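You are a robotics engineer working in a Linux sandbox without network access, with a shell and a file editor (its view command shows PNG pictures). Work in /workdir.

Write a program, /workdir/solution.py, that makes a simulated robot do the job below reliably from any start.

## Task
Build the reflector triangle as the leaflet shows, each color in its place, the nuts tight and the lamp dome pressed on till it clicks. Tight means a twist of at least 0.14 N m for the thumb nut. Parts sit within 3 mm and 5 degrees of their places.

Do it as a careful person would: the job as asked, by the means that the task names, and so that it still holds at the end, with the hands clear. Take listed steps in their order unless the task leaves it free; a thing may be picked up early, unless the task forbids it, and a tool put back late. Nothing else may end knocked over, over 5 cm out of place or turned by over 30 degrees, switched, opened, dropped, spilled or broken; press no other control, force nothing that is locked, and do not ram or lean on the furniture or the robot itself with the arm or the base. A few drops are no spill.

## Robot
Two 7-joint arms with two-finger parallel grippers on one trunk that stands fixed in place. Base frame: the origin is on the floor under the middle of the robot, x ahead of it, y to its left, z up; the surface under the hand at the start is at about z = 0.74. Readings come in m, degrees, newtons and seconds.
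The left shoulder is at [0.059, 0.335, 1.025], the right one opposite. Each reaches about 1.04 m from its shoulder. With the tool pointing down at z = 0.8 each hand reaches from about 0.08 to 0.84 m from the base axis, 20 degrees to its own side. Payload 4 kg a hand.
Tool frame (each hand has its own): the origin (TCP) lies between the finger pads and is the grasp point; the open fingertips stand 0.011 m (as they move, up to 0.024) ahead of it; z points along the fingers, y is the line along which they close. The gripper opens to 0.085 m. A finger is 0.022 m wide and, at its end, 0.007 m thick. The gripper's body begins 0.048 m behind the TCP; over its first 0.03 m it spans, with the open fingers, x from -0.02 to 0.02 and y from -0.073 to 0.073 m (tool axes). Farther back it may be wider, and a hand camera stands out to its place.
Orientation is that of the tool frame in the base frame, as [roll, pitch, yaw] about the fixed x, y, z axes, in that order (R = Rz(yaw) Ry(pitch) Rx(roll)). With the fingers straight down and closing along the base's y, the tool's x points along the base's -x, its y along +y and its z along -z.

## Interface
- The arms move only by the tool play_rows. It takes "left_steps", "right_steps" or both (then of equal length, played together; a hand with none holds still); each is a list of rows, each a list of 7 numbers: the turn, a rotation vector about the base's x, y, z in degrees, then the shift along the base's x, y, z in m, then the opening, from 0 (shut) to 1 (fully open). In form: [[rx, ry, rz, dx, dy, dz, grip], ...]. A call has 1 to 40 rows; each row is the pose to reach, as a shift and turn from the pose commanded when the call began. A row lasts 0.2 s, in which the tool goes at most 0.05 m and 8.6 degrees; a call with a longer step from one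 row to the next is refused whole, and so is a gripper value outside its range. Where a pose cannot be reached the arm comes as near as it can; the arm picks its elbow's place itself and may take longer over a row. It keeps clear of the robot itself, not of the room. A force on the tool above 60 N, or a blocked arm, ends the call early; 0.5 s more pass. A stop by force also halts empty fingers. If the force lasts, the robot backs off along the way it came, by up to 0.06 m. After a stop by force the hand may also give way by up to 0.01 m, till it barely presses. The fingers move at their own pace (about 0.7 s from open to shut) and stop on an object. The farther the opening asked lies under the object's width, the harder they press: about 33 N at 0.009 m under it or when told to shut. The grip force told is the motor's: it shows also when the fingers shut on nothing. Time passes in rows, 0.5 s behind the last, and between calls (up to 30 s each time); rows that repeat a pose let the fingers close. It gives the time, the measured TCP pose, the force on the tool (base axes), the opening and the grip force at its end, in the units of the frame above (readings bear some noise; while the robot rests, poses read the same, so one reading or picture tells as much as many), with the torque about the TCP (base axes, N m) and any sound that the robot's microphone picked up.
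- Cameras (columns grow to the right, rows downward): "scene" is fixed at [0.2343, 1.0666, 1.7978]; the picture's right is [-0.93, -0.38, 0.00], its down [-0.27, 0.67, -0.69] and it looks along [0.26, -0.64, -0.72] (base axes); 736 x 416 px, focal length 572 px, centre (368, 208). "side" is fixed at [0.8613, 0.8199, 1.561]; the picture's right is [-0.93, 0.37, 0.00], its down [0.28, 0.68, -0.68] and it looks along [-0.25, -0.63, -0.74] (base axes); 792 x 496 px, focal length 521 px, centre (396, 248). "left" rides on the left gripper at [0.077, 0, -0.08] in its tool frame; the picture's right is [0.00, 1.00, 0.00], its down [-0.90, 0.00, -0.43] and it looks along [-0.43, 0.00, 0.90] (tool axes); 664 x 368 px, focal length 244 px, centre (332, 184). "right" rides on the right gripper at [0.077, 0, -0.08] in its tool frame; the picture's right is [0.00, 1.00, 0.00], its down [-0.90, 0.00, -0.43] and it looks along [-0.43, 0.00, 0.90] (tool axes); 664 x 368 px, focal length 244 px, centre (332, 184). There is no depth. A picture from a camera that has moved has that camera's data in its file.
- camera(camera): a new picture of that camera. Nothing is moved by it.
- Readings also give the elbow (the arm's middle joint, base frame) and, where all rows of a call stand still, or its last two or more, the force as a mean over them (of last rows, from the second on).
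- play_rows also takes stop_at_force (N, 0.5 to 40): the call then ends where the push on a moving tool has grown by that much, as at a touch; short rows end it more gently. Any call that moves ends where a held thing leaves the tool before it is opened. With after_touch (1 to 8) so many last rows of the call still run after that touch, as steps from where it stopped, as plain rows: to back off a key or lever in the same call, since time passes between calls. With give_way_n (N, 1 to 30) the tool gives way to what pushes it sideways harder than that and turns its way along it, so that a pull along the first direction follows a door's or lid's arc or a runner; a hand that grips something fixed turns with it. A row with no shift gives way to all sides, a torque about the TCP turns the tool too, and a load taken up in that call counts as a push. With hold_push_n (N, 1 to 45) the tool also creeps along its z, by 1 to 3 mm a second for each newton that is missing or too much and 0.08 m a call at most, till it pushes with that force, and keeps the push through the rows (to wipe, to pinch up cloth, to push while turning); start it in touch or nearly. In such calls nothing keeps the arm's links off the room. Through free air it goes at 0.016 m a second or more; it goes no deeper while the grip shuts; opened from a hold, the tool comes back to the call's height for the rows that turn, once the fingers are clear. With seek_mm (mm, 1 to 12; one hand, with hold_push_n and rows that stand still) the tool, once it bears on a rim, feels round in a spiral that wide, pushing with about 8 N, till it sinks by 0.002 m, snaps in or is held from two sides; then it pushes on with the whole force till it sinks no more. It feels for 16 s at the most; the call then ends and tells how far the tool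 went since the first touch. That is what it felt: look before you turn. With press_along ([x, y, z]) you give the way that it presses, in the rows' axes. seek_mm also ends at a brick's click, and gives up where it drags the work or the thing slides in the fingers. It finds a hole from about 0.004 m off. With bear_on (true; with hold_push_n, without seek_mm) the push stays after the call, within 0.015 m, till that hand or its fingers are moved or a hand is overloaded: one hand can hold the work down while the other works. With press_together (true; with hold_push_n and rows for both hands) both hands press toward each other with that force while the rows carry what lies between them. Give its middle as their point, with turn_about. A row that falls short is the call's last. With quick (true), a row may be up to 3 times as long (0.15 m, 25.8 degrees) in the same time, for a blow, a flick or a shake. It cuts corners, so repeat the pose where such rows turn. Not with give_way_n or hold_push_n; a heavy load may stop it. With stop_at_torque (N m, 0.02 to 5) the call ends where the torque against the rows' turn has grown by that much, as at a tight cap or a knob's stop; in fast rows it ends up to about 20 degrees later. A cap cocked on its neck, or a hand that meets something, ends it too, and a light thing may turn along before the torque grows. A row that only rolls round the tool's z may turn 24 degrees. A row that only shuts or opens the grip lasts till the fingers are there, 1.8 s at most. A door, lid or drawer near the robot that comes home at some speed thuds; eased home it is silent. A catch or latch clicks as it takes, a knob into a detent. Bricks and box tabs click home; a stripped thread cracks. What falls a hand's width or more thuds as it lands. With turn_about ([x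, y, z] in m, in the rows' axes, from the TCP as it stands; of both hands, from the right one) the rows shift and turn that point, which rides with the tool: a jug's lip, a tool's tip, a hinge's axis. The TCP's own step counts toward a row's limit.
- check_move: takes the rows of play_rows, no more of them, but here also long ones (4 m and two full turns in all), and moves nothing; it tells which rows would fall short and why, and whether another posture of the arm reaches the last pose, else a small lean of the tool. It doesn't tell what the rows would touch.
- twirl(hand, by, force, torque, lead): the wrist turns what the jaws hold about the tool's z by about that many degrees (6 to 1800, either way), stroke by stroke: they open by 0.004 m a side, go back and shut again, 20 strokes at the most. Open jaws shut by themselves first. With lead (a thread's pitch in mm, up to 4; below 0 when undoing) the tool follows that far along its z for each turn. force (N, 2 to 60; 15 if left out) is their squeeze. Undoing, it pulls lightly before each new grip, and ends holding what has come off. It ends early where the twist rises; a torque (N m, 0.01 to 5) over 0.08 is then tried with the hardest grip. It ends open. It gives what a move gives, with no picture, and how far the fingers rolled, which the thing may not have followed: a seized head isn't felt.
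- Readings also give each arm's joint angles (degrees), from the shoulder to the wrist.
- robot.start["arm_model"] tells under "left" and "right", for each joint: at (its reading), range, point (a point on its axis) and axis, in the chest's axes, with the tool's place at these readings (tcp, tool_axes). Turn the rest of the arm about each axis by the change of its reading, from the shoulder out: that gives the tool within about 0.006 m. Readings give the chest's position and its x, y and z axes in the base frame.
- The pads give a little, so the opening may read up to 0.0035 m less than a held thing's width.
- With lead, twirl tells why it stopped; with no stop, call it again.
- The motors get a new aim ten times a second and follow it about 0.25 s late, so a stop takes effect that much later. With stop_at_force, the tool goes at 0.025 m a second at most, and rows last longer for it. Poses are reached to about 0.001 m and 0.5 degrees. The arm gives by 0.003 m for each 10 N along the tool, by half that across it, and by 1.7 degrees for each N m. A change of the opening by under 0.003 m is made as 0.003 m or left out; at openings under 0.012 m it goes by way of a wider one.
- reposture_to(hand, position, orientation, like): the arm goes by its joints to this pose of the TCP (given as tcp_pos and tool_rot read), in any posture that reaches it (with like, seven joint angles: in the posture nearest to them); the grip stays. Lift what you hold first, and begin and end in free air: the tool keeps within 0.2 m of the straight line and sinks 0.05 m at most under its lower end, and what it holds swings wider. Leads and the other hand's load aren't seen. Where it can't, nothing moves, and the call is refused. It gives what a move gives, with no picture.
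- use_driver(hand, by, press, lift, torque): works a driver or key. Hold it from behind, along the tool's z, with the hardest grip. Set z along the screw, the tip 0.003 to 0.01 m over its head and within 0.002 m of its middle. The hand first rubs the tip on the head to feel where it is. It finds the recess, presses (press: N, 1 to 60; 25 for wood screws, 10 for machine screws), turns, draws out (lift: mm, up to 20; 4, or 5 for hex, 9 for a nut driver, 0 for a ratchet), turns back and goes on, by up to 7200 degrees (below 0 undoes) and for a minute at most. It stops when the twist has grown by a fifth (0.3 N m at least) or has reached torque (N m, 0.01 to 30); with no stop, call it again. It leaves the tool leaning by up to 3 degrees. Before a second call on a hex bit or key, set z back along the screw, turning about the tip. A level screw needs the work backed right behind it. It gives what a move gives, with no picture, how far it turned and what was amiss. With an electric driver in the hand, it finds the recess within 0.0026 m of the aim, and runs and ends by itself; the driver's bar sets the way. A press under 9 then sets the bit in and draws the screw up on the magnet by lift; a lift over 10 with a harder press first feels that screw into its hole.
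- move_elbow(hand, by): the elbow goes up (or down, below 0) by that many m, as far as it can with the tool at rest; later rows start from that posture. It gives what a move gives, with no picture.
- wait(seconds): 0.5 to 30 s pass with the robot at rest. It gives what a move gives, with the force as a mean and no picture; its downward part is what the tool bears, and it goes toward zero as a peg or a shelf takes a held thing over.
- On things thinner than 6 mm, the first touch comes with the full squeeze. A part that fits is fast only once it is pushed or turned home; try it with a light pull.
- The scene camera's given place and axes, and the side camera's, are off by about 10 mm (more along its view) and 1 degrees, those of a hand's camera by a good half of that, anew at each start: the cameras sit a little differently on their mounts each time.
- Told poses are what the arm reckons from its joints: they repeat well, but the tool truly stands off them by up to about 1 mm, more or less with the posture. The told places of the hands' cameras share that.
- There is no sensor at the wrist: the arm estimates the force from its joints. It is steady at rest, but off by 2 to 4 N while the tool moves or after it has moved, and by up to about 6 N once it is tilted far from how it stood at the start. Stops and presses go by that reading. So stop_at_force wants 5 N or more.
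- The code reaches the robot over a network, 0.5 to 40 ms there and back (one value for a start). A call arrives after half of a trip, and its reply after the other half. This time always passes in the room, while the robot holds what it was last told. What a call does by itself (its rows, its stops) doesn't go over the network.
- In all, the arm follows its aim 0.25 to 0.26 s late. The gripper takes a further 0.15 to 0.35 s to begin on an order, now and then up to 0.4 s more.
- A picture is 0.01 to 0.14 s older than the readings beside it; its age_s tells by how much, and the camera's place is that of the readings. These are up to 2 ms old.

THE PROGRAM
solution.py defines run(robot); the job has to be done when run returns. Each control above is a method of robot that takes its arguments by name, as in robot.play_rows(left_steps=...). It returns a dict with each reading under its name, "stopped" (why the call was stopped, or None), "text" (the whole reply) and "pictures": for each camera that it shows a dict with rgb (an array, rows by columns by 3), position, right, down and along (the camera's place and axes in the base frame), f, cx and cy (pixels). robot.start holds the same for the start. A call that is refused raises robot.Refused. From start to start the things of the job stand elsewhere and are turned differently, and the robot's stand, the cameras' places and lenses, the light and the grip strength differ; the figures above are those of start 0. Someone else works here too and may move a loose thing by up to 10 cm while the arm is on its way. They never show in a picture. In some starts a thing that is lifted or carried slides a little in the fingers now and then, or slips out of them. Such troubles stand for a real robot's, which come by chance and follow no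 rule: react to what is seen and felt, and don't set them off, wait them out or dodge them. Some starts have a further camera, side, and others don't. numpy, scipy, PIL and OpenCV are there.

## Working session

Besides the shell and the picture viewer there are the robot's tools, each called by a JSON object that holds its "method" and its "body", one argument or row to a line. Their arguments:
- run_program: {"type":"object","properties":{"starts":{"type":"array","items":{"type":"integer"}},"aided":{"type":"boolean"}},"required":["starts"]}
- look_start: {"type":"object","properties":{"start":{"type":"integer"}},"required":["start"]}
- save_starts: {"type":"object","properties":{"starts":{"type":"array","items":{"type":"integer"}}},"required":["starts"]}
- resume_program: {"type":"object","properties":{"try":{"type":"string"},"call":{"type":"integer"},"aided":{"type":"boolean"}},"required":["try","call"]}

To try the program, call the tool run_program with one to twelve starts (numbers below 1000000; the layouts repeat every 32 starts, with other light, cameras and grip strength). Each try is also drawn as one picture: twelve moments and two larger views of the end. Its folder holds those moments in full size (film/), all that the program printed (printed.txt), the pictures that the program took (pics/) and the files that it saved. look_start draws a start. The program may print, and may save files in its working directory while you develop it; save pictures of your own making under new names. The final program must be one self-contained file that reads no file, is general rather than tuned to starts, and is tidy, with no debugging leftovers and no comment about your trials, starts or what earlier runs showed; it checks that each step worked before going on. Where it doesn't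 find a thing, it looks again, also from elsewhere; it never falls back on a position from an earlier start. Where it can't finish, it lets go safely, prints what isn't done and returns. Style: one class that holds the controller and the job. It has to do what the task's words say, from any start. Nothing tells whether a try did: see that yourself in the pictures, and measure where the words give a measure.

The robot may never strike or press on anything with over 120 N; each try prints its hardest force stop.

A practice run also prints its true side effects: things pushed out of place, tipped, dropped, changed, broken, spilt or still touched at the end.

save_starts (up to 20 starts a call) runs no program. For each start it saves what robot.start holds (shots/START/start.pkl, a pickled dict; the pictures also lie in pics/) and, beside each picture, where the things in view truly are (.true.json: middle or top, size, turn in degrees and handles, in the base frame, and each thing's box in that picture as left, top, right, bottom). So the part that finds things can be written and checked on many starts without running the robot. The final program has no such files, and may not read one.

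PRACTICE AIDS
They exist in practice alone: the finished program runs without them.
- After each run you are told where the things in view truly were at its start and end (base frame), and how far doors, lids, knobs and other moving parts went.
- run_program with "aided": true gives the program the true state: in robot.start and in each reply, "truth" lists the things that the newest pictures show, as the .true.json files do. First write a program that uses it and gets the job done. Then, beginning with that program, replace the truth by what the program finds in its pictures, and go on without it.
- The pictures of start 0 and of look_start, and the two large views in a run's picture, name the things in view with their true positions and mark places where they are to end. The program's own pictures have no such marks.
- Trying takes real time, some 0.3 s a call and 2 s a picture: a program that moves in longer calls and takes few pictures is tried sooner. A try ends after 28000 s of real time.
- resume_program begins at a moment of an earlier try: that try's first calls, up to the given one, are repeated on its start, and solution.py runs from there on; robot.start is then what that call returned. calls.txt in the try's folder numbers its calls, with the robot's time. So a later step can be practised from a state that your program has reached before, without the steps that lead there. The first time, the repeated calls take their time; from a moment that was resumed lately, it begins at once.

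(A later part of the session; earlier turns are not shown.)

```bash
cd /workdir && cat src/e.py
```

```text
    # ------------------------------------------------------------ choosing how to hold a part

    def best_pose(self, hand, frame, lean, offset, opening, points, twist):
        """Of the tool poses round a frame's axis that have its origin at `offset`, the one with most room and
        the least turn from this twist of the wrist. None if there is none."""
        options = []
        for yaw in range(0, 360, 10):
            axes = frame.axes @ tool_axes(yaw, lean)
            position = frame.origin - axes @ offset
            room = self.reaches(hand, position, axes) and self.room(position, axes, opening, points)
            if room > 0.7 * MM:
                merit = 60 * min(room / MM, 6) - abs(self.twist(hand, position, axes) - twist) - 300 * axes[2, 2]
                options.append((merit, (position, axes)))
        return max(options, key=lambda option: option[0])[1] if options else None

    def plan(self, part, slots):
        """A grasp of the part and, if that hand can bring it there as it holds it, a slot and the pose at it."""
        shape, points, fallback = PARTS[part.kind], self.obstacles(part), None
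        if tilt(part) < 65:
            leans = [0, -10, -20, 10, 20, -35, 35]
        else:
            leans = sorted((side * (tilt(part) - less) for side in (-1, 1) for less in (45, 38, 20, 0)),
                           key=lambda lean: abs(lean - np.clip(lean, *LEAN_LIMITS)))
        for higher, spare in ((0, 0.014), (0, 0.007), (0.003, 0.007), (0.006, 0.007)):
            for hand in (self.hand, OTHER[self.hand]):
                for lean in leans:
                    direct = abs(lean) <= 20
                    opening = (shape.width if direct else max(shape.width, 2 * shape.radius)) + spare
                    offset = UP * (PADS + higher + 0.008 * abs(heading(lean)[1])) - shape.hold * tool_axes(0, lean)[2]
                    pose = self.best_pose(hand, part, lean, offset, opening, points, self.wrist_twist(hand))
                    if not pose:
                        continue
                    grasp = SimpleNamespace(hand=hand, pose=pose, opening=opening, slot=None, end=None)
                    fallback = fallback or grasp
                    for slot in slots if direct else ():
                        end = self.best_pose(hand, self.place(slot), lean, offset, shape.width + 0.008, points,
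                                             self.twist(hand, *pose))
                        if end:
                            grasp.slot, grasp.end = slot, end
                            return grasp
            if fallback:
                return fallback
        raise RuntimeError(f"there is no room to grasp the {part.kind} part")

    # ------------------------------------------------------------ picking up and putting down

    def nearest_hand(self, point):
        distance = {hand: norm((point - self.shoulder[hand])[:2]) for hand in SIDE}
        return "left" if distance["left"] < max(0.79, distance["right"]) else "right"

    def choose(self, kind, count):
        """The part of this kind to take next: a sure one, first any that lies on the back plate."""
        def likeliest():
            return sorted((part for part in self.loose if part.kind == kind), key=lambda part: -part.score)[:count]

        if not likeliest() or self.failures % 3 == 2 and likeliest()[0].score < 0.5:
            self.survey()
        parts = sorted(likeliest(), key=lambda part: (part.score < 0.3, beyond(self.plate, part.origin) > 0.02,
                                                      self.nearest_hand(part.origin) != self.hand))
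        if not parts:
            raise RuntimeError(f"no {kind} part is to be seen")
        return parts[self.failures // 2 % len(parts)]

    def inspect(self, part):
        """Looks at a loose part from two sides. Returns the pictures, and the part as it really lies."""
        self.use(self.nearest_hand(part.origin))
        self.opening[self.hand] = 0.07
        twist = np.clip(self.wrist_twist(self.hand), 60, 300) + 50 * (self.failures % 3 - 1) * (self.failures > 1)
        like = tool_axes(bearing(part.origin - self.shoulder[self.hand]) + twist)
        inward = np.sign(dot(like[:, 1], part.origin - self.shoulder[self.hand]))
        self.forget(part)
        views = [self.look_at(middle(part), [0.03, 0.06 * inward, 0.1], like)]
        self.update(views[0])
        near = [other for other in self.loose if other.kind == part.kind and norm(other.origin - part.origin) < 0.03]
        part = max(near, key=lambda other: other.score, default=part)
        views.append(self.look_at(middle(part), [0.01, -0.025 * inward, 0.085], self.pose()[1]))
        return views, self.confirm(views, part)

    def forget(self, part):
        self.loose = [other for other in self.loose if other is not part]

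    def confirm(self, views, part):
        self.forget(part)
        found = measure(views, part, self.ground)
        if min(score([view], found) for view in views) < 0.25 or found.support < 0.5:
            raise RuntimeError(f"the {part.kind} part is not where it was seen")
        if any(norm(body.origin - found.origin) < 0.008 for body in self.fitted() if body.kind == found.kind):
            raise RuntimeError(f"that {part.kind} part is fitted already")
        self.loose = [other for other in self.loose if not overlap(found, other)] + [found]
        return found

    def pick_up(self, part, slots):
        """Takes a loose part. Returns the grasp that it is held with."""
        views, part = self.inspect(part)
        for _ in range(3):
            grasp, planned = self.plan(part, slots), part
            position, axes = grasp.pose
            self.use(grasp.hand)
            self.opening[self.hand] = grasp.opening
            self.travel(position - 0.03 * axes[:, 2], axes)
            views.append(self.look())
            part = self.confirm(views, part)
            moved = middle(part) - middle(planned)
            if norm(moved) < 0.002 and angle(part.axes[:, 2], planned.axes[:, 2]) < 6:
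                break
        else:
            raise RuntimeError(f"it is not clear how the {part.kind} part lies")
        shape = PARTS[part.kind]
        self.close_on(part, (position + moved, axes), grasp.opening, shape.width, shape.width if grasp.slot else 2 * shape.radius)
        return grasp

    def close_on(self, body, pose, opening, *widths):
        """From just over a body: goes to the pose, grips, checks the width between the pads and lifts."""
        position, axes = pose
        if norm(turn_vector(self.pose()[1] @ axes.T)) > 1.5 or opening != self.opening[self.hand]:
            self.opening[self.hand] = opening
            self.go((position - 0.03 * axes[:, 2], axes))
        self.shift(position - self.pose()[0], 0.005, stop_at_force=10)
        if norm(position - self.pose()[0]) > 0.004:
            raise RuntimeError(f"the fingers met something on their way to the {body.kind} part")
        self.grip(0.0)
        if not min(widths) - 0.003 < self.width() < max(widths) + 0.003:
            raise RuntimeError(f"the fingers did not close on the {body.kind} part")
        self.forget(body)
        self.hold(body)
        self.held.origin[1] = 0.0
        self.held.axes = swing(self.held.axes[:, 2], unit(self.held.axes[:, 2] * [1, 0, 1])) @ self.held.axes
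        self.rise()

    def put_down(self):
        """Sets the held part on a clear spot near the left hand, as upright as the wrist allows. One that
        cannot be turned far enough to right itself is left upside down, with room for a better grasp."""
        kind, axis = self.held.kind, self.held.axes[:, 2]
        gripped = bearing(-axis[[2, 0]])
        lean = np.clip(gripped, *LEAN_LIMITS)
        if abs(gripped - lean) > 63:
            lean = np.clip(gripped - 180 * np.sign(gripped), *LEAN_LIMITS)
        axis = tool_axes(0, lean) @ axis
        height = axis[2] * PARTS[kind].height / 2 - lowest(kind, axis)
        points = self.obstacles()
        spots = grid(np.arange(self.board[0, 0] - 0.12, self.board[1, 0], 0.015),
                     np.arange(self.board[0, 1], self.board[1, 1], 0.015), [self.level]).reshape(-1, 3)
        spots[:, 2] = self.ground(spots)
        space = cKDTree(points[:, :2]).query(spots[:, :2])[0]
        cost = norm(spots - self.pose()[0]) + norm(spots - self.plate.origin)
        cost -= 8 * np.minimum(space, 0.11 if abs(gripped) > 45 else 0.05)
        usable = (space > 0.04) & (norm((spots - self.shoulder["left"])[:, :2]) < 0.75)
        for spot in spots[usable][np.argsort(cost[usable])]:
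            for drop in (0.0, 0.006, 0.012) if abs(lean) > 25 else (0.0,):
                pose = self.best_pose(self.hand, thing(kind, spot + UP * (height + drop)), lean, middle(self.held),
                                      self.width() + 0.03, points, self.wrist_twist(self.hand))
                if pose:
                    self.travel(pose[0] + 0.012 * UP, pose[1])
                    self.creep(-UP * (0.012 if drop else 0.016))
                    part = self.in_hand()
                    part.score, self.held = 1.0, None
                    self.loose.append(part)
                    self.grip(self.width() + 0.02)
                    return self.release()
        raise RuntimeError(f"there is no room to put the {kind} part down")

    # ------------------------------------------------------------ fitting

    def check_hold(self, view):
        """Sees how the held part sits in the fingers."""
        expected = self.in_hand()
        options = []
        for slide in ((0, 0, 0), (0, 0, 4), (3, 0, 2), (-3, 0, 2), (0, 0, 8)):
            guess = thing(expected.kind, expected.origin + self.pose()[1] @ slide * MM, expected.axes)
            found = fit([view], guess, (2, 2, 2, 4, 4, 4) if any(slide) else (1.5, 1.5, 1.5, 1.5, 1.5, 1.5), (3, 2, 1.5, 1.5))
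            options.append((found.support + 0.5 * score([view], found) - 0.1 * any(slide), found))
        found = max(options, key=lambda option: option[0])[1]
        if found.support < 0.4 or tilt(found) > 7:
            raise RuntimeError(f"the {found.kind} part has slid in the fingers")
        self.hold(found)

    def feel_in(self, slot):
        """Lowers the held part into its slot. Where it lands on the rim, the next try goes to the spot that
        is then the likeliest; the hand camera is least sure along its own line of sight."""
        place = self.place(slot).origin + MM * UP
        offsets = grid(np.arange(-4, 4.1, 0.25) * MM, np.arange(-4, 4.1, 0.25) * MM, [0.0])[:, :, 0]
        axes = self.pose()[1]
        belief = (1 + (offsets @ axes[:, 0] / 0.0017) ** 2 + (offsets @ axes[:, 1] / 0.0012) ** 2) ** -3
        rims = []
        for _ in range(12):
            best = ndimage.gaussian_filter(belief, 2.5 * slot.play / MM).argmax()
            height = max(rims + [slot.depth]) + 0.002
            if rims:
                self.shift(UP * (height - rims[-1]))
            self.steer(self.held.origin, place + offsets.reshape(-1, 3)[best] + UP * height, 0.4 * slot.play)
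            for force in (6, 8, 10):
                self.creep(-UP * (height + 0.005), force)
                before, reached = height, self.in_hand().origin - place
                height = reached[2]
                if height < max(min(slot.depth / 2, 0.003), np.median(rims or [0]) - slot.depth + MM):
                    return
                if abs(height - slot.depth) < 0.0012 or before - height < 0.0005:
                    break
            if height > slot.depth + 0.006:
                break
            belief *= 1 - 0.9 * np.exp(-(norm((offsets - reached)[..., :2]) / slot.play) ** 4)
            rims.append(height)
        raise RuntimeError(f"the {slot.kind} part does not go in")

    def is_seated(self, view, slot):
        found = fit([view], self.place(slot), (2, 2, 0.3, 0, 0, 0))
        return norm(found.origin - self.place(slot).origin) < 0.003 and score([view], found) > 0.1

    def fit_part(self, kind):
        slots = [slot for slot in self.slots if slot.kind == kind and not slot.filled]
        part = self.choose(kind, len(slots))
        slots.sort(key=lambda slot: norm(self.place(slot).origin - self.shoulder[self.nearest_hand(part.origin)]))
        grasp = self.pick_up(part, slots)
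        if not grasp.slot:
            return self.put_down()
        self.travel(at_height(grasp.end[0], self.clear_height()), grasp.end[1])
        view = self.look()
        self.check_hold(view)
        if not self.track_plate(view):
            raise RuntimeError("the back plate is not where it was")
        self.feel_in(grasp.slot)
        self.release()
        view = self.look()
        self.track_plate(view)
        if not self.is_seated(view, grasp.slot):
            raise RuntimeError(f"the {kind} part does not sit in its place")
        grasp.slot.filled = True

    def find_face(self, axes):
        """Measures the loose face plate from above. Returns the pose that grips its collar so that the tool
        has about these axes once the plate lies on the studs."""
        for offset, slack in (([0.04, 0, 0.17], 15), ([0.0, 0, 0.075], 3)):
            view = self.look_at(self.face.origin, offset, axes if slack > 3 else pose[1])
            guesses = [self.face] + [search_plate([view], "face", self.level + lift) for lift in (0.006, 0.025)]
            found = max((fit([view], guess, (slack, slack, slack, 4, 4, 4), (8, 5, 3, 2, 1.5)) for guess in guesses),
                        key=lambda face: face.support)
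            if found.support < 0.5:
                self.survey()
                raise RuntimeError("the face plate is not where it was seen")
            self.face = found
            grips = [found.axes @ turn(UP * third) @ self.plate.axes.T @ axes for third in (0, 120, 240)]
            poses = [(found.origin + found.axes[:, 2] * (COLLAR.hold + PADS), grip) for grip in grips]
            pose = min(poses, key=lambda pose: abs(self.twist(self.hand, *pose) - 180))
        return pose

    def fit_face(self):
        slot = next(slot for slot in self.slots if slot.kind == "face")
        self.use("left")
        self.opening["left"] = FULL_OPENING
        axes = tool_axes(bearing(self.plate.origin - self.shoulder["left"]) + 180)
        view = self.look_at(self.plate.origin, [-0.02, 0, 0.22], axes)
        if not self.track_plate(view):
            raise RuntimeError("the back plate is not where it was")
        for other in self.slots:
            if other.filled and in_sight(view, surface(self.place(other))).all():
                other.filled = score([view], self.place(other)) > 0
        if not all(other.filled for other in self.slots[:len(SEATS) + 1]):
            raise RuntimeError("a part has left its seat")
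        self.travel(at_height(self.plate.origin, self.clear_height()), axes)
        if not self.track_plate(self.look()):
            raise RuntimeError("the back plate is not where it was")
        pose = self.find_face(axes)
        self.close_on(self.face, pose, 0.06, COLLAR.width)
        self.travel(at_height(self.plate.origin, self.clear_height() + 0.004), axes)
        found = fit([self.look()], self.in_hand(), (3, 3, 3, 3, 3, 3), (10, 5, 3, 2, 1.5))
        if found.support < 0.5 or tilt(found) > 8:
            raise RuntimeError("the face plate has slid in the fingers")
        self.hold(found)
        aim = self.plate.axes @ turn(UP * 120 * round(bearing(found.axes[:, 0] @ self.plate.axes) / 120))
        self.go((self.pose()[0], aim @ self.held.axes.T))
        self.feel_in(slot)
        self.release()
        slot.filled, self.face = True, None

    def put_face_back(self):
        home, face = self.face_home, self.in_hand()
        yaw = (bearing(home.axes[:, 0]) - bearing(face.axes[:, 0]) + 60) % 120 - 60
        axes = turn(UP * yaw) @ swing(face.axes[:, 2], UP) @ self.pose()[1]
        self.travel(at_height(home.origin - axes @ self.held.origin, self.clear_height() + 0.004), axes)
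        self.creep(-UP * 0.05)
        self.face = self.in_hand()
        self.release()

    # ------------------------------------------------------------ fastening

    def steady(self):
        """Leaves the right hand pressing on the nearest corner, so that the nuts cannot turn the triangle."""
        self.use("right")
        self.find_plate()
        corner = min((part for part in self.fitted() if part.kind == "white"),
                     key=lambda part: norm(part.origin - self.shoulder["right"]))
        self.steadied = bearing(corner.origin - self.plate.origin)
        axes = tool_axes(self.steadied, -58)
        self.opening["right"] = 0.008
        position = corner.origin + UP * PARTS["white"].height - axes @ [-0.011, 0, fingertip(0.008)]
        self.travel(position + 0.012 * UP, axes)
        if not self.creep(-UP * 0.02):
            raise RuntimeError("the right hand did not meet the triangle's corner")
        self.play([self.row()] * 5, hold_push_n=18, press_along=[0, 0, -1], bear_on=True)
        self.hand = "left"

    def stop_steadying(self):
        if self.steadied is not None:
            if self.hand == "left":
                self.use("right")
            self.steadied = None
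            self.use("left")

    def mean_torque(self, count):
        readings = [self.now["left_torque"][2]]
        while len(readings) < count:
            self.wait()
            readings.append(self.now["left_torque"][2])
        return np.mean(readings)

    def tighten(self, slot):
        """Runs a nut down stroke by stroke, with the hand's camera turned away from the steadying hand."""
        if self.steadied is None:
            self.steady()
        outward = bearing(self.plate.origin - self.shoulder["left"])
        first = min(outward + 330, self.steadied % 360 + 55)
        self.opening["left"] = 0.028
        self.travel(at_height(self.place(slot).origin, self.clear_height()), tool_axes(first))
        if not self.track_plate(self.look()):
            raise RuntimeError("the triangle is not where it was")
        position = at_height(self.place(slot).origin, self.level + 0.0435)
        free = []
        for _ in range(30):
            self.steer(0 * UP, position, 0.8 * MM)
            self.grip(0.0)
            if abs(self.width() - PARTS["nut"].width) > 0.003:
                slot.filled = False
                raise RuntimeError("there is no nut between the fingers")
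            self.roll(-188, stop_at_torque=0.15)
            rest = np.mean(free or [0.0])
            if self.mean_torque(2) - rest > 0.07:
                self.roll(-45)
                slot.fast = self.mean_torque(8) - rest > 0.16
            else:
                free.append(self.mean_torque(1))
            self.grip(0.028)
            if slot.fast:
                return self.rise()
            self.roll((first - bearing(-self.pose()[1][:, 0]) + 20) % 360 - 20)
        raise RuntimeError("a nut does not get tight")

    def press_dome(self, slot):
        """Pushes on the dome's top with shut fingers, harder and harder until it clicks."""
        self.use("left")
        top = thing("dome", self.place(slot).origin + UP * PARTS["dome"].height)
        pose = self.best_pose("left", top, 0, UP * (fingertip(0.006) + 0.012), 0.006, self.obstacles(), self.wrist_twist("left"))
        if not pose:
            raise RuntimeError("the dome is out of reach")
        self.shift(UP * max(pose[0][2] - self.pose()[0][2], 0))
        self.grip(0.0)
        self.travel(*pose)
        rest = self.now["left_ft_force"][2]
        self.creep(-UP * 0.02)
        for _ in range(16):
            if self.clicked or self.now["left_ft_force"][2] - rest > 50:
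                break
            self.shift(-UP * 0.003, 0.002)
        self.shift(UP * (pose[0][2] - self.pose()[0][2] + 0.02))
        if not self.clicked:
            raise RuntimeError("the dome did not click")
        slot.fast = True

    # ------------------------------------------------------------ the whole job

    def let_go(self):
        """Frees the working hand. What it still holds is put down, if need be just where it is."""
        self.wait()
        if self.held and self.width() > 0.008:
            try:
                return self.put_face_back() if self.held.kind == "face" else self.put_down()
            except (RuntimeError, self.robot.Refused):
                self.creep(-UP * 0.08)
        self.release()

    def recover(self):
        spot = self.pose()[0]
        self.let_go()
        self.mend_posture()
        self.stop_steadying()
        self.upset = False
        if self.board is not None:
            self.opening[self.hand] = FULL_OPENING
            self.update(self.look_down(*spot[:2], 0.2))
            self.update(self.find_plate())

    def next_step(self):
        """Does the next thing that the job needs. Returns False once there is none."""
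        empty = [slot for slot in self.slots if not slot.filled]
        slack = [slot for slot in self.slots if not slot.fast]
        if len(self.mount) < 2:
            self.calibrate("left" if "right" in self.mount else "right")
        elif self.board is None:
            self.survey()
        elif empty and empty[0].kind == "face":
            self.fit_face()
        elif empty and empty[0].kind != "dome":
            self.fit_part(empty[0].kind)
        elif slack and slack[0].kind == "nut":
            self.tighten(slack[0])
        elif empty:
            self.stop_steadying()
            self.clicked = False
            self.fit_part("dome")
        elif slack:
            self.press_dome(slack[0])
        return bool(empty or slack)

    def build(self):
        for _ in range(120):
            try:
                if self.upset:
                    self.recover()
                if self.failures >= 12 or not self.next_step():
                    break
                self.failures = 0
            except (RuntimeError, self.robot.Refused) as trouble:
                print(f"Looking again: {trouble}.")
                self.failures += 1
                self.upset = True
        self.finish()

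    def finish(self):
        """Takes the hands clear and tells what is not done."""
        for step in ([self.let_go] if self.upset else []) + [self.stop_steadying, self.park]:
            try:
                step()
            except (RuntimeError, self.robot.Refused) as trouble:
                print(f"While clearing the hands: {trouble}.")
        undone = [f"{slot.kind} ({'not fast' if slot.filled else 'not fitted'})"
                  for slot in self.slots if not (slot.filled and slot.fast)]
        print("Not done: " + ", ".join(undone) + "." if undone else "The reflector triangle is built.")


def run(robot):
    TriangleBuilder(robot).build()
```

```bash
cd /workdir && cat src/dev.py tools/build.py tools/ed.py tools/off.py tools/ins.py; ls runs
```

```text
def run(robot):
    import sys,time,pickle,traceback,base64,zlib
    out=sys.stdout;sys.stdout=open('log.txt','w',buffering=1)
    np.set_printoptions(precision=4,suppress=True,linewidth=200)
    rec=[];snaps=[];t0=time.time();G=globals();troubles=[]
    def mm(v):return (np.array(v)*1000).round(1).tolist()
    def ds(p):return f'{p.kind}{p.origin.round(4).tolist()} t{tilt(p):.1f} sc{p.score:.2f} su{p.support:.2f}'
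    of=G['fit']
    def lfit(views,body,slack,reaches=(3,2,1.5)):
        r=of(views,body,slack,reaches);c=sys._getframe(1).f_code.co_name
        if c=='check_hold':rec[views[-1].n].setdefault('fits',[]).append((c,vars(body).copy(),vars(r).copy()))
        elif c!='measure':
            print(f'    fit[{c}] #{views[-1].n}',ds(r),'moved',mm(r.origin-body.origin),f'yaw {bearing(r.axes[:,0]):.2f}' if r.kind in PLATES else f'score {score(views,r):.2f} tool {mm((r.origin-body.origin)@b.pose()[1])}')
            rec[views[-1].n].setdefault('fits',[]).append((c,vars(body).copy(),vars(r).copy()))
        return r
    G['fit']=lfit
    om=G['measure']
    def lmeasure(views,part,ground):
        r=om(views,part,ground);print(f'    measure #{views[-1].n}',ds(r),'moved',mm(r.origin-part.origin),[round(float(score([v],r)),2) for v in views])
        rec[views[-1].n].setdefault('fits',[]).append(('measure',vars(part).copy(),vars(r).copy()));return r
    G['measure']=lmeasure
    class D(TriangleBuilder):
        def look(s):
            v=super().look();v.n=len(rec);h=s.hand
            tag='/'.join(f.name for f in traceback.extract_stack()[-5:-1] if f.name not in('look_at','look_down','<listcomp>','next_step','build','run'))
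            rec.append(dict(tag=tag,hand=h,told=v.told,centre=v.centre,pose=s.pose(),opening=s.width(),clock=s.now['clock'],held=s.held and vars(s.held).copy()))
            print(f'  look #{v.n}',tag,h,s.now['clock'],s.pose()[0],'q',np.round(s.now[h+'_joint angles']).astype(int).tolist());return v
        def note(s,r):
            super().note(r);t=r['text']
            if 'heard' in t:print('    HEARD',t.partition('heard')[2].split('\n')[0],r['clock'])
            if 'out of reach' in t or (r['stopped'] and 'as much as was' not in t):print('    TEXT',repr(r['stopped']),t[:300].replace('\n',' | '),s.pose()[0],r[s.hand+'_joint angles'])
        def creep(s,by,force=7):
            r=super().creep(by,force);f=sys._getframe(1)
            if f.f_code.co_name=='feel_in':print('    probe',f.f_locals['slot'].kind,force,r,'at',mm(s.in_hand().origin-f.f_locals['place']),'tool',mm(((s.in_hand().origin-f.f_locals['place'])*[1,1,0])@s.pose()[1])[:2],'w',s.width(),s.now[s.hand+'_ft_force'])
            elif r:print('    touch in',f.f_code.co_name,s.pose()[0],s.now[s.hand+'_ft_force'])
            return r
        def shift(s,by,step=0.015,**o):
            r=super().shift(by,step,**o)
            if sys._getframe(1).f_code.co_name=='press_dome':print('    press',s.pose()[0],s.now['left_ft_force'])
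            return r
        def plan(s,part,slots):
            g=super().plan(part,slots);print('    plan',g.hand,'lean %.0f twist %.0f'%(angle(-g.pose[1][:,2],part.axes[:,2]),s.twist(g.hand,*g.pose)),'open',round(g.opening,4),'h',mm((g.pose[0]-part.origin)[2]),g.slot and (mm(g.slot.offset),round(s.twist(g.hand,*g.end))));return g
        def check_hold(s,view):
            a=s.held
            try:super().check_hold(view)
            finally:print(f'    CHECK #{view.n}',a.kind,'tool',mm(s.held.origin-a.origin),f't{tilt(s.in_hand()):.1f}','su',[round(float(f[2]['support']),2) for f in rec[view.n]['fits']])
        def hold(s,body):
            super().hold(body);print('    hold',mm(s.held.origin),'w',s.width(),s.now[s.hand+'_grip_force'])
        def roll(s,d,**o):
            r=super().roll(d,**o)
            if d<0:print('    roll',d,r,s.now['clock'],s.pose()[0],s.now['left_tool_rot'],'T',s.now['left_torque'][2],'F',s.now['left_ft_force'],s.now['right_ft_force'],s.width())
            return r
        def mean_torque(s,n):
            r=super().mean_torque(n)
            if n>1:print('    torque',n,round(r,3))
            return r
        def calibrate(s,h):
            super().calibrate(h);print('CAL',h,s.mount[h],ds(s.plate))
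        def survey(s):
            super().survey();print('SURVEY',s.board.round(3).tolist(),s.leaflet,s.table)
            for p in sorted(s.loose,key=lambda p:(p.kind,-p.score)):print('    ',ds(p))
        def recover(s):
            print('RECOVER',s.now['clock'])
            try:super().recover()
            except (RuntimeError,robot.Refused) as e:troubles.append(f"{s.now['clock']:.0f}s R:{e}"[:90]);raise
        def next_step(s):
            empty=[x.kind for x in s.slots if not x.filled]
            print('STEP',s.now['clock'],f'real {time.time()-t0:.0f}',empty[:1],len(empty),'loose',' '.join(sorted(f'{p.kind[0]}{p.score*10:.0f}' for p in s.loose)))
            snaps.append((s.now['clock'],pickle.dumps({k:v for k,v in vars(s).items() if k not in('robot','now')})));save()
            if empty[:1]==[STOP] or len(troubles)>MAXT:return False
            try:return super().next_step()
            except (RuntimeError,robot.Refused) as e:troubles.append(f"{s.now['clock']:.0f}s {e}"[:90]);raise
    def save():pickle.dump(dict(rec=rec,mount=b.mount,white=b.white,snaps=snaps),open('rec.pkl','wb'))
    b=D(robot)
    if STATE:vars(b).update(pickle.loads(zlib.decompress(base64.b64decode(STATE))))
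    try:
        if HOOK:HOOK(b)
        b.build()
    except Exception: traceback.print_exc(file=sys.stdout);traceback.print_exc(file=out)
    save();print('filled',sum(x.filled for x in b.slots),'fast',sum(x.fast for x in b.slots)-14,'clock',b.now['clock'],f'real {time.time()-t0:.0f}',troubles,file=out)
# usage: build.py final | build.py dev STOP [MAXT] [rundir clock] ; HOOK from env HOOK=file
import sys,pickle,base64,zlib,os
src=''.join(open(f'/workdir/src/{n}.py').read() for n in 'abcde')
if sys.argv[1]=='dev':
    st=None
    if len(sys.argv)>4:
        D=pickle.load(open(sys.argv[4]+'/rec.pkl','rb'));c,s=min(D['snaps'],key=lambda x:abs(x[0]-float(sys.argv[5])));st=base64.b64encode(zlib.compress(s))
        print(c,[l.strip() for l in open(sys.argv[4]+'/calls.txt') if abs(float(l.split()[1])-c)<0.3])
    src+=f'\nSTOP={sys.argv[2]!r};MAXT={sys.argv[3] if len(sys.argv)>3 else 8};STATE={st!r};HOOK=None\n'+(open(os.environ['HOOK']).read() if 'HOOK' in os.environ else '')+open('/workdir/src/dev.py').read()
open('/workdir/solution.py','w').write(src);compile(src,'s','exec')
def rep(f,*pairs):
    p='/workdir/src/'+f+'.py';s=open(p).read()
    for a,b in zip(pairs[::2],pairs[1::2]):
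        assert s.count(a)==1,(s.count(a),a);s=s.replace(a,b)
    open(p,'w').write(s)
def between(f,start,end,new):
    p='/workdir/src/'+f+'.py';s=open(p).read();assert s.count(start)==1,start;i=s.index(start);j=s.index(end,i+1)
    open(p,'w').write(s[:i]+new+s[j:])
import pickle,glob,time,sys,os,json
exec(''.join(open('/workdir/src/'+n+'.py').read() for n in 'abc' if os.path.exists('/workdir/src/'+n+'.py')))
np.set_printoptions(precision=4,suppress=True,linewidth=200)
def views(d,tags=None,hand=None,ev=True,idx=None):
    D=pickle.load(open(d+'/rec.pkl','rb'));out=[]
    for i,r in enumerate(D['rec']):
        if (tags and r['tag'] not in tags) or (hand and r['hand']!=hand) or (idx is not None and i not in idx):continue
        v=SimpleNamespace(**r);v.i=i;v.rgb=np.float32(v.rgb);remount(v,D['mount'][v.hand]);v.white=D['white'][v.hand]
        if ev:add_evidence(v,v.white)
        else:v.image=v.rgb/np.float32(v.white)
        out.append(v)
    return out,D
def bgr(v,gam=0.8): return (255*np.clip(v.rgb/v.white.max()/1.45,0,1)**gam).astype(np.uint8)[...,::-1].copy()
def crop(v,c,half,size,gam=0.7):
    sc=size/2/half;c=np.array(c);X,Y=np.meshgrid(np.arange(size)/sc-half+c[0],np.arange(size)/sc-half+c[1])
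    return sample(bgr(v,gam),np.stack([X,Y],-1),cv2.INTER_CUBIC),(lambda uv:((uv-c+half)*sc))
def dots(im,uv,col=(0,255,0),r=0.8):
    for p in uv:
        if abs(p).max()<9000:cv2.circle(im,(int(p[0]*16),int(p[1]*16)),int(r*16),col,-1,cv2.LINE_AA,4)
def show(v,b,size=200,txt='',draw=True):
    P,n=outline(v,b);uv=project(v,P);c=(uv.max(0)+uv.min(0))/2;im,m=crop(v,c,np.ptp(uv,axis=0).max()*0.68,size)
    if draw:dots(im,m(uv))
    cv2.putText(im,txt,(2,11),0,0.4,(255,255,0),1);return im
def sheet(ims,cols,f='/workdir/tmp/m.png'):
    ims=list(ims)+[ims[0]*0]*(-len(ims)%cols);cv2.imwrite(f,np.vstack([np.hstack(ims[i:i+cols]) for i in range(0,len(ims),cols)]))
def classes(v):
    pal=np.array([(0,0,255),(0,128,255),(0,255,255),(0,255,0),(255,255,255),(140,140,140),(120,0,60)],np.uint8)
    e=v.evidence[8:];return pal[e.argmax(0)]*(e.max(0)>0)[...,None]
from PIL import Image
def rviews(d,idx=None,tag=None,ev=True):
    D=pickle.load(open(d+'/rec.pkl','rb'));out=[]
    F=sorted([f for f in glob.glob(d+'/pics/*.png') if not os.path.basename(f).startswith('000_')],key=lambda f:int(os.path.basename(f).split('_')[0]))
    F=F[len(F)-len(D['rec']):] if len(F)>len(D['rec']) else F
    for i,r in enumerate(D['rec']):
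        if (idx is not None and i not in idx) or (tag and tag not in r['tag']) or i>=len(F):continue
        v=SimpleNamespace(**r);v.i=v.n=i;v.file=F[i];v.rgb=np.float32(Image.open(F[i]).convert('RGB'));remount(v,D['mount'].get(v.hand,np.zeros(7)));v.white=D['white'][v.hand]
        v.free=np.zeros(v.rgb.shape[:2],np.uint8);v.free[3:-3,3:-3]=1
        for c in box_corners(gripper_boxes(v.opening)):hide(v,v.pose[0]+c@v.pose[1].T)
        if ev:add_evidence(v,v.white)
        else:v.image=v.rgb/np.float32(v.white)
        v.fits=[(c,SimpleNamespace(**a),SimpleNamespace(**b)) for c,a,b in r.get('fits',[])]
        out.append(v)
    return out,D
def state(D,clock):
    return SimpleNamespace(**pickle.loads(min(D['snaps'],key=lambda x:abs(x[0]-clock))[1]))
import sys,re,json,numpy as np
def L(s,k):return np.array(json.loads(re.search(k+r' (\[[^\]]*\])',s).group(1)))
def parse(d):
    R=[]
    for st in open(d+'/log.txt').read().split('\nSTEP'):
        ls=st.split('\n');ch=[l for l in ls if 'CHECK' in l];pr=[l for l in ls if 'probe' in l];se=[l for l in ls if 'fit[is_seated]' in l];pl=[l for l in ls if '  plan ' in l]
        if ch:
            c=ch[0]
            R.append(dict(d=d,t=float(ls[0].split()[0].replace('STEP','0')),kind=c.split()[2],hand=pl[-1].split()[1],lean=int(pl[-1].split()[3]),slid=L(c,'tool'),su=L(c,'su'),tl=float(re.search(r' t([\d.]+)',c).group(1)),
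              pr=[(*L(l,'tool'),L(l,'at')[2],int(l.split()[2])) for l in pr],w=[float(re.search(r' w ([\d.]+)',l).group(1)) for l in ls if ' w 0' in l],seat=L(se[0],'tool') if se else None,sc=se and re.search(r'score (\S+)',se[0]).group(1),ok='Looking again' not in st,n=int(re.search(r'#(\d+)',c).group(1))))
    return R
if __name__=='__main__':
  for d in sys.argv[2:]:
    print(d)
    for r in parse(d):
        if re.search(sys.argv[1],r['kind']):print(f"{r['t']:4.0f} #{r['n']} {r['kind'][:3]} {r['hand'][0]}{r['lean']:2d} s{r['slid'].tolist()} t{r['tl']} {r['su'][0]}/{r['su'].max()} w{r['w'][0]*1e3:.1f}/{r['w'][-1]*1e3:.1f} seat{None if r['seat'] is None else r['seat'][:2].tolist()} {r['sc']}",' '.join(f'({x},{y}:{z})' for x,y,z,f in r['pr']),'' if r['ok'] else 'FAIL')
003_start0
004_start0
005_start0
006_start0
007_start0
007_start3
007_start6
008_start0
008_start3
009_start0
010_start0
011_start0
012_start0
013_start0
014_start0
015_start0
016_start0
016_start33
016_start35
016_start38
016_start49
016_start55
017_start64
017_start65
017_start67
017_start70
018_start64
018_start67
018_start81
018_start87
```

```bash
cd /workdir; for s in 64; do echo == $s; grep -n "STEP" runs/018_start$s/log.txt | tail -n 22 | cut -c1-120; awk '/steady/{f=1} f' runs/018_start$s/log.txt | cut -c1-230 | head -n 120; done
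```

```text
== 64
183:STEP 338.2 real 564 ['red'] 12 loose d10 d3 f8 n2 n2 n2 n2 n9 n9 n9 r8 r9 r9 y7 y8 y9
199:STEP 367.6 real 617 ['red'] 11 loose d10 d3 f8 n2 n2 n2 n2 n2 n9 n9 n9 r9 r9 y7 y8 y9
208:STEP 395.0 real 666 ['red'] 11 loose d10 f8 n2 n2 n2 n2 n2 n9 n9 n9 r10 r9 y7 y8 y9
216:STEP 418.8 real 712 ['red'] 11 loose d10 f8 n2 n2 n2 n2 n2 n9 n9 n9 r10 r10 y7 y8 y9
232:STEP 449.9 real 768 ['red'] 10 loose d10 f8 n2 n2 n2 n9 n9 n9 r10 y10 y7 y8
248:STEP 476.7 real 817 ['yellow'] 9 loose d10 f8 n2 n2 n2 n9 n9 n9 y10 y7 y8
264:STEP 505.5 real 874 ['yellow'] 8 loose d10 d3 f8 n2 n2 n2 n9 n9 n9 y8 y8
280:STEP 533.3 real 917 ['yellow'] 7 loose d10 d3 f8 n2 n2 n2 n9 n9 n9 y8
296:STEP 561.2 real 962 ['flasher'] 6 loose d10 d3 f8 n2 n2 n2 n2 n2 n9 n9 n9
312:STEP 586.6 real 1013 ['face'] 5 loose d10 d3 d4 n2 n2 n2 n9 n9 n9
330:STEP 618.6 real 1075 ['nut'] 4 loose d10 d3 d4 n2 n2 n2 n9 n9 n9
348:STEP 655.9 real 1155 ['nut'] 3 loose d10 d3 d4 n2 n2 n2 n9 n9
364:STEP 685.9 real 1209 ['nut'] 2 loose d10 d3 d4 n10 n2 n2 n2
372:STEP 710.0 real 1252 ['nut'] 2 loose d10 d3 d4 n10 n2 n2 n2
413:STEP 815.6 real 1506 ['nut'] 2 loose d10 d3 d3 d4 n10 n2
429:STEP 838.5 real 1548 ['dome'] 1 loose d10 d3 d3 d4 n2
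524:STEP 1126.9 real 2965 ['dome'] 1 loose d10 d3 d3 d4 d4 n2
553:STEP 1201.1 real 3235 ['dome'] 1 loose d10 d3 d3 d4 d4 n2
654:STEP 1493.2 real 4665 ['dome'] 1 loose d10 d3 d3 d4 d4
683:STEP 1566.5 real 4987 ['dome'] 1 loose d10 d3 d3 d4 d4
691:STEP 1587.6 real 5101 ['dome'] 1 loose d10 d3 d3 d4 d4
709:STEP 1623.9 real 5164 ['dome'] 1 loose d10 d3 d3 d3 d4 d4
  look #135 steady/find_plate right 846.9 [0.6291 0.1733 0.8859] q [34, 65, -29, 33, 27, 72, 85]
    fit[track_plate] #135 fitted face[0.6294, 0.2215, 0.763] t0.1 sc0.00 su1.00 moved [0.5, 0.9, 0.1] yaw -0.24
    touch in steady [0.5648 0.1099 0.7944] [-1.6, -2.3, 0.9]
  look #136 tighten left 861.1 [0.6776 0.2212 0.819 ] q [22, 57, 28, 62, -25, 67, -110]
    fit[track_plate] #136 fitted face[0.6291, 0.2209, 0.7628] t0.1 sc0.00 su1.00 moved [-0.4, -0.6, -0.0] yaw -0.25
    roll -188 False 868.6 [0.6772 0.2221 0.7972] [-179.8, 0.0, -73.4] T 0.06 F [1.8, 1.7, 0.8] [-4.6, -5.1, 16.9] 0.022
    torque 2 0.06
    roll -188 False 879.8 [0.6779 0.2219 0.7974] [-179.8, 0.0, -73.4] T 0.07 F [4.4, 2.4, -1.5] [-4.7, -4.9, 18.1] 0.0217
    torque 2 0.07
    roll -188 False 889.4 [0.6777 0.2223 0.7968] [-179.7, 0.2, -73.0] T 0.08 F [4.1, 2.4, 0.9] [-4.3, -4.6, 18.0] 0.0213
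    torque 2 0.07
    roll -188 False 899.1 [0.678  0.2235 0.7972] [-179.7, 0.1, -73.5] T 0.05 F [1.9, 1.3, 0.0] [-3.6, -3.6, 17.4] 0.022
    torque 2 0.055
    roll -188 False 908.6 [0.678  0.2232 0.7965] [-179.6, 0.2, -73.3] T 0.07 F [2.4, 0.9, -0.4] [-3.6, -3.6, 17.5] 0.022
    torque 2 0.07
    TEXT 'stopped in row 2 (left hand): the torque grew by the amount asked; the commanded pose is now the measured one' clock: 918.9 | left_tcp_pos: [0.6784, 0.2218, 0.7977] | left_tool_rot: [179.8, -0.2, 100.6] | left_ft_force: 
    roll -188 True 918.9 [0.6784 0.2218 0.7977] [179.8, -0.2, 100.6] T 0.15 F [1.7, 0.2, -1.7] [-3.2, -3.3, 17.4] 0.0217
    torque 2 0.145
    roll -45 False 921.0 [0.6777 0.2219 0.7975] [179.9, -0.4, 55.5] T 0.12 F [-0.1, 0.4, 0.1] [-2.6, -2.7, 16.8] 0.0217
    torque 8 0.065
    roll -188 False 937.8 [0.6783 0.2238 0.7967] [-179.7, 0.0, -72.9] T 0.16 F [3.3, 2.4, 2.0] [-3.6, -3.8, 18.9] 0.0217
    torque 2 0.155
    roll -45 False 940.2 [0.6791 0.2239 0.7969] [-179.8, 0.1, -118.0] T 0.06 F [2.0, 1.0, 1.3] [-3.4, -3.9, 18.8] 0.0217
    torque 8 0.096
    roll -188 False 957.4 [0.6783 0.2238 0.7976] [-179.9, -0.1, -73.2] T 0.15 F [2.3, 3.2, 0.6] [-3.5, -3.8, 18.8] 0.022
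    torque 2 0.1
    roll -188 False 967.5 [0.6783 0.2235 0.7966] [-179.8, -0.2, -72.9] T -0.09 F [1.2, 2.0, 0.9] [-3.4, -3.7, 18.6] 0.0217
    torque 2 -0.08
    roll -188 False 978.0 [0.6784 0.2237 0.7968] [-179.8, -0.1, -73.5] T 0.1 F [1.9, 1.1, 1.4] [-3.4, -3.9, 18.9] 0.0213
    torque 2 0.1
    roll -188 False 987.3 [0.6784 0.2239 0.7971] [-179.8, 0.1, -73.6] T 0.0 F [1.3, 3.0, 0.9] [-3.5, -3.9, 18.8] 0.0217
    torque 2 -0.025
    TEXT 'stopped in row 6 (left hand): the torque grew by the amount asked; the commanded pose is now the measured one' clock: 997.7 | left_tcp_pos: [0.6774, 0.2227, 0.797] | left_tool_rot: [-179.8, -0.3, -12.1] | left_ft_force: 
    roll -188 True 997.7 [0.6774 0.2227 0.797 ] [-179.8, -0.3, -12.1] T -0.02 F [3.4, 0.2, 1.4] [-3.4, -3.7, 18.8] 0.0217
    torque 2 -0.025
    TEXT 'stopped in row 5 (left hand): the torque grew by the amount asked; the commanded pose is now the measured one' clock: 1006.0 | left_tcp_pos: [0.6768, 0.2212, 0.7979] | left_tool_rot: [-179.2, -0.5, 26.1] | left_ft_force:
    roll -188 True 1006.0 [0.6768 0.2212 0.7979] [-179.2, -0.5, 26.1] T -0.3 F [3.7, 0.6, 0.8] [-3.4, -3.9, 19.1] 0.0213
    torque 2 -0.2
    TEXT 'stopped in row 1 (left hand): the torque grew by the amount asked; the commanded pose is now the measured one' clock: 1013.1 | left_tcp_pos: [0.6782, 0.2233, 0.7981] | left_tool_rot: [-179.5, -0.7, 112.7] | left_ft_force
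    roll -188 True 1013.1 [0.6782 0.2233 0.7981] [-179.5, -0.7, 112.7] T -0.3 F [1.8, 0.8, 0.9] [-2.7, -1.3, 18.9] 0.0213
    torque 2 -0.25
    TEXT 'stopped in row 1 (left hand): the torque grew by the amount asked; the commanded pose is now the measured one' clock: 1018.6 | left_tcp_pos: [0.6781, 0.2225, 0.798] | left_tool_rot: [-179.6, -0.8, 113.4] | left_ft_force:
    roll -188 True 1018.6 [0.6781 0.2225 0.798 ] [-179.6, -0.8, 113.4] T -0.05 F [0.8, 1.0, 1.2] [-2.2, -0.8, 18.3] 0.0213
    torque 2 -0.005
    TEXT 'stopped in row 1 (left hand): the torque grew by the amount asked; the commanded pose is now the measured one' clock: 1024.3 | left_tcp_pos: [0.6784, 0.2215, 0.7976] | left_tool_rot: [-179.9, -0.9, 113.8] | left_ft_force
    roll -188 True 1024.3 [0.6784 0.2215 0.7976] [-179.9, -0.9, 113.8] T -0.15 F [2.0, 0.7, 0.6] [-2.5, -0.9, 18.4] 0.0213
    torque 2 -0.1
    TEXT 'stopped in row 1 (left hand): the torque grew by the amount asked; the commanded pose is now the measured one' clock: 1030.3 | left_tcp_pos: [0.678, 0.2217, 0.7976] | left_tool_rot: [179.8, -1.0, 112.9] | left_ft_force: 
    roll -188 True 1030.3 [0.678  0.2217 0.7976] [179.8, -1.0, 112.9] T -0.28 F [3.1, 0.2, 0.8] [-2.4, -1.3, 18.2] 0.0213
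    torque 2 -0.205
    TEXT 'stopped in row 1 (left hand): the torque grew by the amount asked; the commanded pose is now the measured one' clock: 1036.8 | left_tcp_pos: [0.6772, 0.2222, 0.7978] | left_tool_rot: [179.7, -1.1, 112.2] | left_ft_force:
    roll -188 True 1036.8 [0.6772 0.2222 0.7978] [179.7, -1.1, 112.2] T -0.36 F [2.4, 0.8, -0.5] [-2.3, -1.3, 18.2] 0.0213
    torque 2 -0.315
    TEXT 'stopped in row 1 (left hand): the torque grew by the amount asked; the commanded pose is now the measured one' clock: 1042.7 | left_tcp_pos: [0.6777, 0.221, 0.7979] | left_tool_rot: [179.5, -1.1, 111.5] | left_ft_force: 
    roll -188 True 1042.7 [0.6777 0.221  0.7979] [179.5, -1.1, 111.5] T -0.2 F [2.3, 1.7, 1.4] [-2.4, -1.3, 18.2] 0.0213
    torque 2 -0.175
    TEXT 'stopped in row 1 (left hand): the torque grew by the amount asked; the commanded pose is now the measured one' clock: 1048.0 | left_tcp_pos: [0.6773, 0.2215, 0.7981] | left_tool_rot: [179.4, -1.1, 112.9] | left_ft_force:
    roll -188 True 1048.0 [0.6773 0.2215 0.7981] [179.4, -1.1, 112.9] T -0.24 F [0.9, 1.7, -1.2] [-2.3, -1.4, 18.3] 0.0213
    torque 2 -0.205
    TEXT 'stopped in row 1 (left hand): the torque grew by the amount asked; the commanded pose is now the measured one' clock: 1054.0 | left_tcp_pos: [0.6772, 0.2214, 0.7974] | left_tool_rot: [179.2, -1.2, 111.1] | left_ft_force:
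    roll -188 True 1054.0 [0.6772 0.2214 0.7974] [179.2, -1.2, 111.1] T -0.23 F [2.3, 0.4, 1.2] [-2.4, -1.0, 18.2] 0.0213
    torque 2 -0.205
    TEXT 'stopped in row 1 (left hand): the torque grew by the amount asked; the commanded pose is now the measured one' clock: 1059.0 | left_tcp_pos: [0.6773, 0.2215, 0.7972] | left_tool_rot: [179.1, -1.1, 113.2] | left_ft_force:
    roll -188 True 1059.0 [0.6773 0.2215 0.7972] [179.1, -1.1, 113.2] T -0.28 F [2.6, 0.5, 1.0] [-2.7, -1.5, 18.4] 0.0213
    torque 2 -0.17
    TEXT 'stopped in row 1 (left hand): the torque grew by the amount asked; the commanded pose is now the measured one' clock: 1065.5 | left_tcp_pos: [0.6772, 0.221, 0.7969] | left_tool_rot: [179.2, -1.1, 111.6] | left_ft_force: 
    roll -188 True 1065.5 [0.6772 0.221  0.7969] [179.2, -1.1, 111.6] T -0.12 F [0.3, 1.5, 0.8] [-2.4, -1.2, 18.2] 0.0213
    torque 2 -0.11
    TEXT 'stopped in row 1 (left hand): the torque grew by the amount asked; the commanded pose is now the measured one' clock: 1070.6 | left_tcp_pos: [0.6774, 0.2207, 0.7972] | left_tool_rot: [179.1, -1.1, 113.1] | left_ft_force:
    roll -188 True 1070.6 [0.6774 0.2207 0.7972] [179.1, -1.1, 113.1] T -0.32 F [0.1, -1.4, -0.4] [-2.3, -1.3, 18.0] 0.0213
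    torque 2 -0.285
    TEXT 'stopped in row 1 (left hand): the torque grew by the amount asked; the commanded pose is now the measured one' clock: 1075.4 | left_tcp_pos: [0.6773, 0.2208, 0.7974] | left_tool_rot: [179.2, -1.1, 113.2] | left_ft_force:
    roll -188 True 1075.4 [0.6773 0.2208 0.7974] [179.2, -1.1, 113.2] T -0.08 F [0.0, 0.4, -1.3] [-2.4, -1.3, 18.2] 0.0213
    torque 2 0.005
    TEXT 'stopped in row 1 (left hand): the torque grew by the amount asked; the commanded pose is now the measured one' clock: 1080.2 | left_tcp_pos: [0.6773, 0.2207, 0.7968] | left_tool_rot: [179.1, -1.1, 112.7] | left_ft_force:
    roll -188 True 1080.2 [0.6773 0.2207 0.7968] [179.1, -1.1, 112.7] T -0.17 F [3.3, 0.2, -0.2] [-2.0, -0.8, 18.0] 0.0213
    torque 2 -0.065
    TEXT 'stopped in row 1 (left hand): the torque grew by the amount asked; the commanded pose is now the measured one' clock: 1085.9 | left_tcp_pos: [0.6775, 0.2205, 0.7975] | left_tool_rot: [179.1, -1.0, 113.3] | left_ft_force:
    roll -188 True 1085.9 [0.6775 0.2205 0.7975] [179.1, -1.0, 113.3] T -0.24 F [0.3, -0.1, 1.3] [-2.2, -1.2, 17.9] 0.0213
    torque 2 -0.205
    TEXT 'stopped in row 1 (left hand): the torque grew by the amount asked; the commanded pose is now the measured one' clock: 1091.8 | left_tcp_pos: [0.6769, 0.2212, 0.7977] | left_tool_rot: [179.0, -1.2, 111.6] | left_ft_force:
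    roll -188 True 1091.8 [0.6769 0.2212 0.7977] [179.0, -1.2, 111.6] T -0.08 F [3.8, -0.7, 2.0] [-2.1, -0.8, 17.8] 0.0213
    torque 2 -0.06
    TEXT 'stopped in row 1 (left hand): the torque grew by the amount asked; the commanded pose is now the measured one' clock: 1096.7 | left_tcp_pos: [0.6765, 0.2213, 0.7979] | left_tool_rot: [178.9, -1.1, 111.3] | left_ft_force:
    roll -188 True 1096.7 [0.6765 0.2213 0.7979] [178.9, -1.1, 111.3] T -0.32 F [1.4, -0.8, 1.0] [-2.3, -1.2, 17.8] 0.0213
    torque 2 -0.24
    TEXT 'stopped in row 1 (left hand): the torque grew by the amount asked; the commanded pose is now the measured one' clock: 1101.7 | left_tcp_pos: [0.6765, 0.2211, 0.7982] | left_tool_rot: [178.8, -1.0, 111.5] | left_ft_force:
    roll -188 True 1101.7 [0.6765 0.2211 0.7982] [178.8, -1.0, 111.5] T -0.13 F [2.7, 0.3, 1.4] [-2.5, -1.2, 18.1] 0.0213
    torque 2 -0.095
Looking again: a nut does not get tight.
RECOVER 1104.9
  look #137 recover/recover left 1124.0 [0.696  0.2531 0.871 ] q [8, 54, 4, 53, -4, 73, 116]
  look #138 recover/find_plate left 1126.9 [0.6493 0.2485 0.8896] q [9, 46, 2, 66, -2, 68, 120]
    fit[track_plate] #138 fitted face[0.6266, 0.2245, 0.7631] t0.0 sc0.00 su1.00 moved [-2.5, 3.5, 0.2] yaw 2.02
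STEP 1126.9 real 2965 ['dome'] 1 loose d10 d3 d3 d4 d4 n2
  look #139 steady/find_plate right 1136.6 [0.6206 0.1723 0.8828] q [30, 67, -49, 37, 47, 73, 63]
    fit[track_plate] #139 fitted face[0.6273, 0.2256, 0.763] t0.1 sc0.00 su1.00 moved [0.7, 1.2, 0.1] yaw 2.08
    touch in steady [0.5674 0.1109 0.795 ] [-2.8, -1.6, 0.9]
  look #140 tighten left 1150.8 [0.6751 0.2272 0.8184] q [31, 63, 54, 63, -48, 75, -100]
    fit[track_plate] #140 fitted face[0.6271, 0.2254, 0.7629] t0.0 sc0.00 su1.00 moved [-0.2, -0.2, 0.0] yaw 2.10
    TEXT 'stopped in row 2 (left hand): the torque grew by the amount asked; the commanded pose is now the measured one' clock: 1155.2 | left_tcp_pos: [0.6755, 0.2276, 0.7981] | left_tool_rot: [179.9, -0.2, 112.1] | left_ft_force:
    roll -188 True 1155.2 [0.6755 0.2276 0.7981] [179.9, -0.2, 112.1] T -0.13 F [1.9, 0.4, 0.5] [-5.5, -5.7, 17.8] 0.0213
    torque 2 -0.085
    TEXT 'stopped in row 2 (left hand): the torque grew by the amount asked; the commanded pose is now the measured one' clock: 1161.1 | left_tcp_pos: [0.6746, 0.2294, 0.7979] | left_tool_rot: [179.7, -0.6, 111.6] | left_ft_force:
    roll -188 True 1161.1 [0.6746 0.2294 0.7979] [179.7, -0.6, 111.6] T -0.23 F [2.8, 1.3, 0.2] [-4.8, -4.3, 16.9] 0.0217
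    torque 2 -0.18
    TEXT 'stopped in row 2 (left hand): the torque grew by the amount asked; the commanded pose is now the measured one' clock: 1168.0 | left_tcp_pos: [0.6751, 0.2279, 0.7967] | left_tool_rot: [179.3, -0.7, 109.8] | left_ft_force:
    roll -188 True 1168.0 [0.6751 0.2279 0.7967] [179.3, -0.7, 109.8] T -0.18 F [2.4, 1.2, 1.2] [-4.8, -3.6, 16.9] 0.0213
    torque 2 -0.1
    TEXT 'stopped in row 2 (left hand): the torque grew by the amount asked; the commanded pose is now the measured one' clock: 1173.3 | left_tcp_pos: [0.6751, 0.228, 0.7966] | left_tool_rot: [179.1, -0.8, 109.3] | left_ft_force: 
    roll -188 True 1173.3 [0.6751 0.228  0.7966] [179.1, -0.8, 109.3] T -0.24 F [1.9, 0.2, 1.0] [-4.5, -3.5, 16.8] 0.0213
    torque 2 -0.22
    TEXT 'stopped in row 2 (left hand): the torque grew by the amount asked; the commanded pose is now the measured one' clock: 1178.4 | left_tcp_pos: [0.6749, 0.2287, 0.7966] | left_tool_rot: [179.2, -1.0, 108.5] | left_ft_force:
    roll -188 True 1178.4 [0.6749 0.2287 0.7966] [179.2, -1.0, 108.5] T -0.15 F [3.8, 1.4, 0.9] [-4.5, -3.5, 16.9] 0.0213
    torque 2 -0.085
    TEXT 'stopped in row 1 (left hand): the torque grew by the amount asked; the commanded pose is now the measured one' clock: 1184.0 | left_tcp_pos: [0.6758, 0.2274, 0.7973] | left_tool_rot: [179.1, -1.0, 114.9] | left_ft_force:
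    roll -188 True 1184.0 [0.6758 0.2274 0.7973] [179.1, -1.0, 114.9] T -0.21 F [1.1, 1.3, 0.9] [-4.3, -3.6, 18.0] 0.0217
    torque 2 -0.175
    TEXT 'stopped in row 1 (left hand): the torque grew by the amount asked; the commanded pose is now the measured one' clock: 1189.8 | left_tcp_pos: [0.6753, 0.2285, 0.7978] | left_tool_rot: [178.7, -1.1, 114.7] | left_ft_force:
    roll -188 True 1189.8 [0.6753 0.2285 0.7978] [178.7, -1.1, 114.7] T 0.01 F [4.7, 0.8, -0.4] [-4.3, -3.4, 18.1] 0.0213
```

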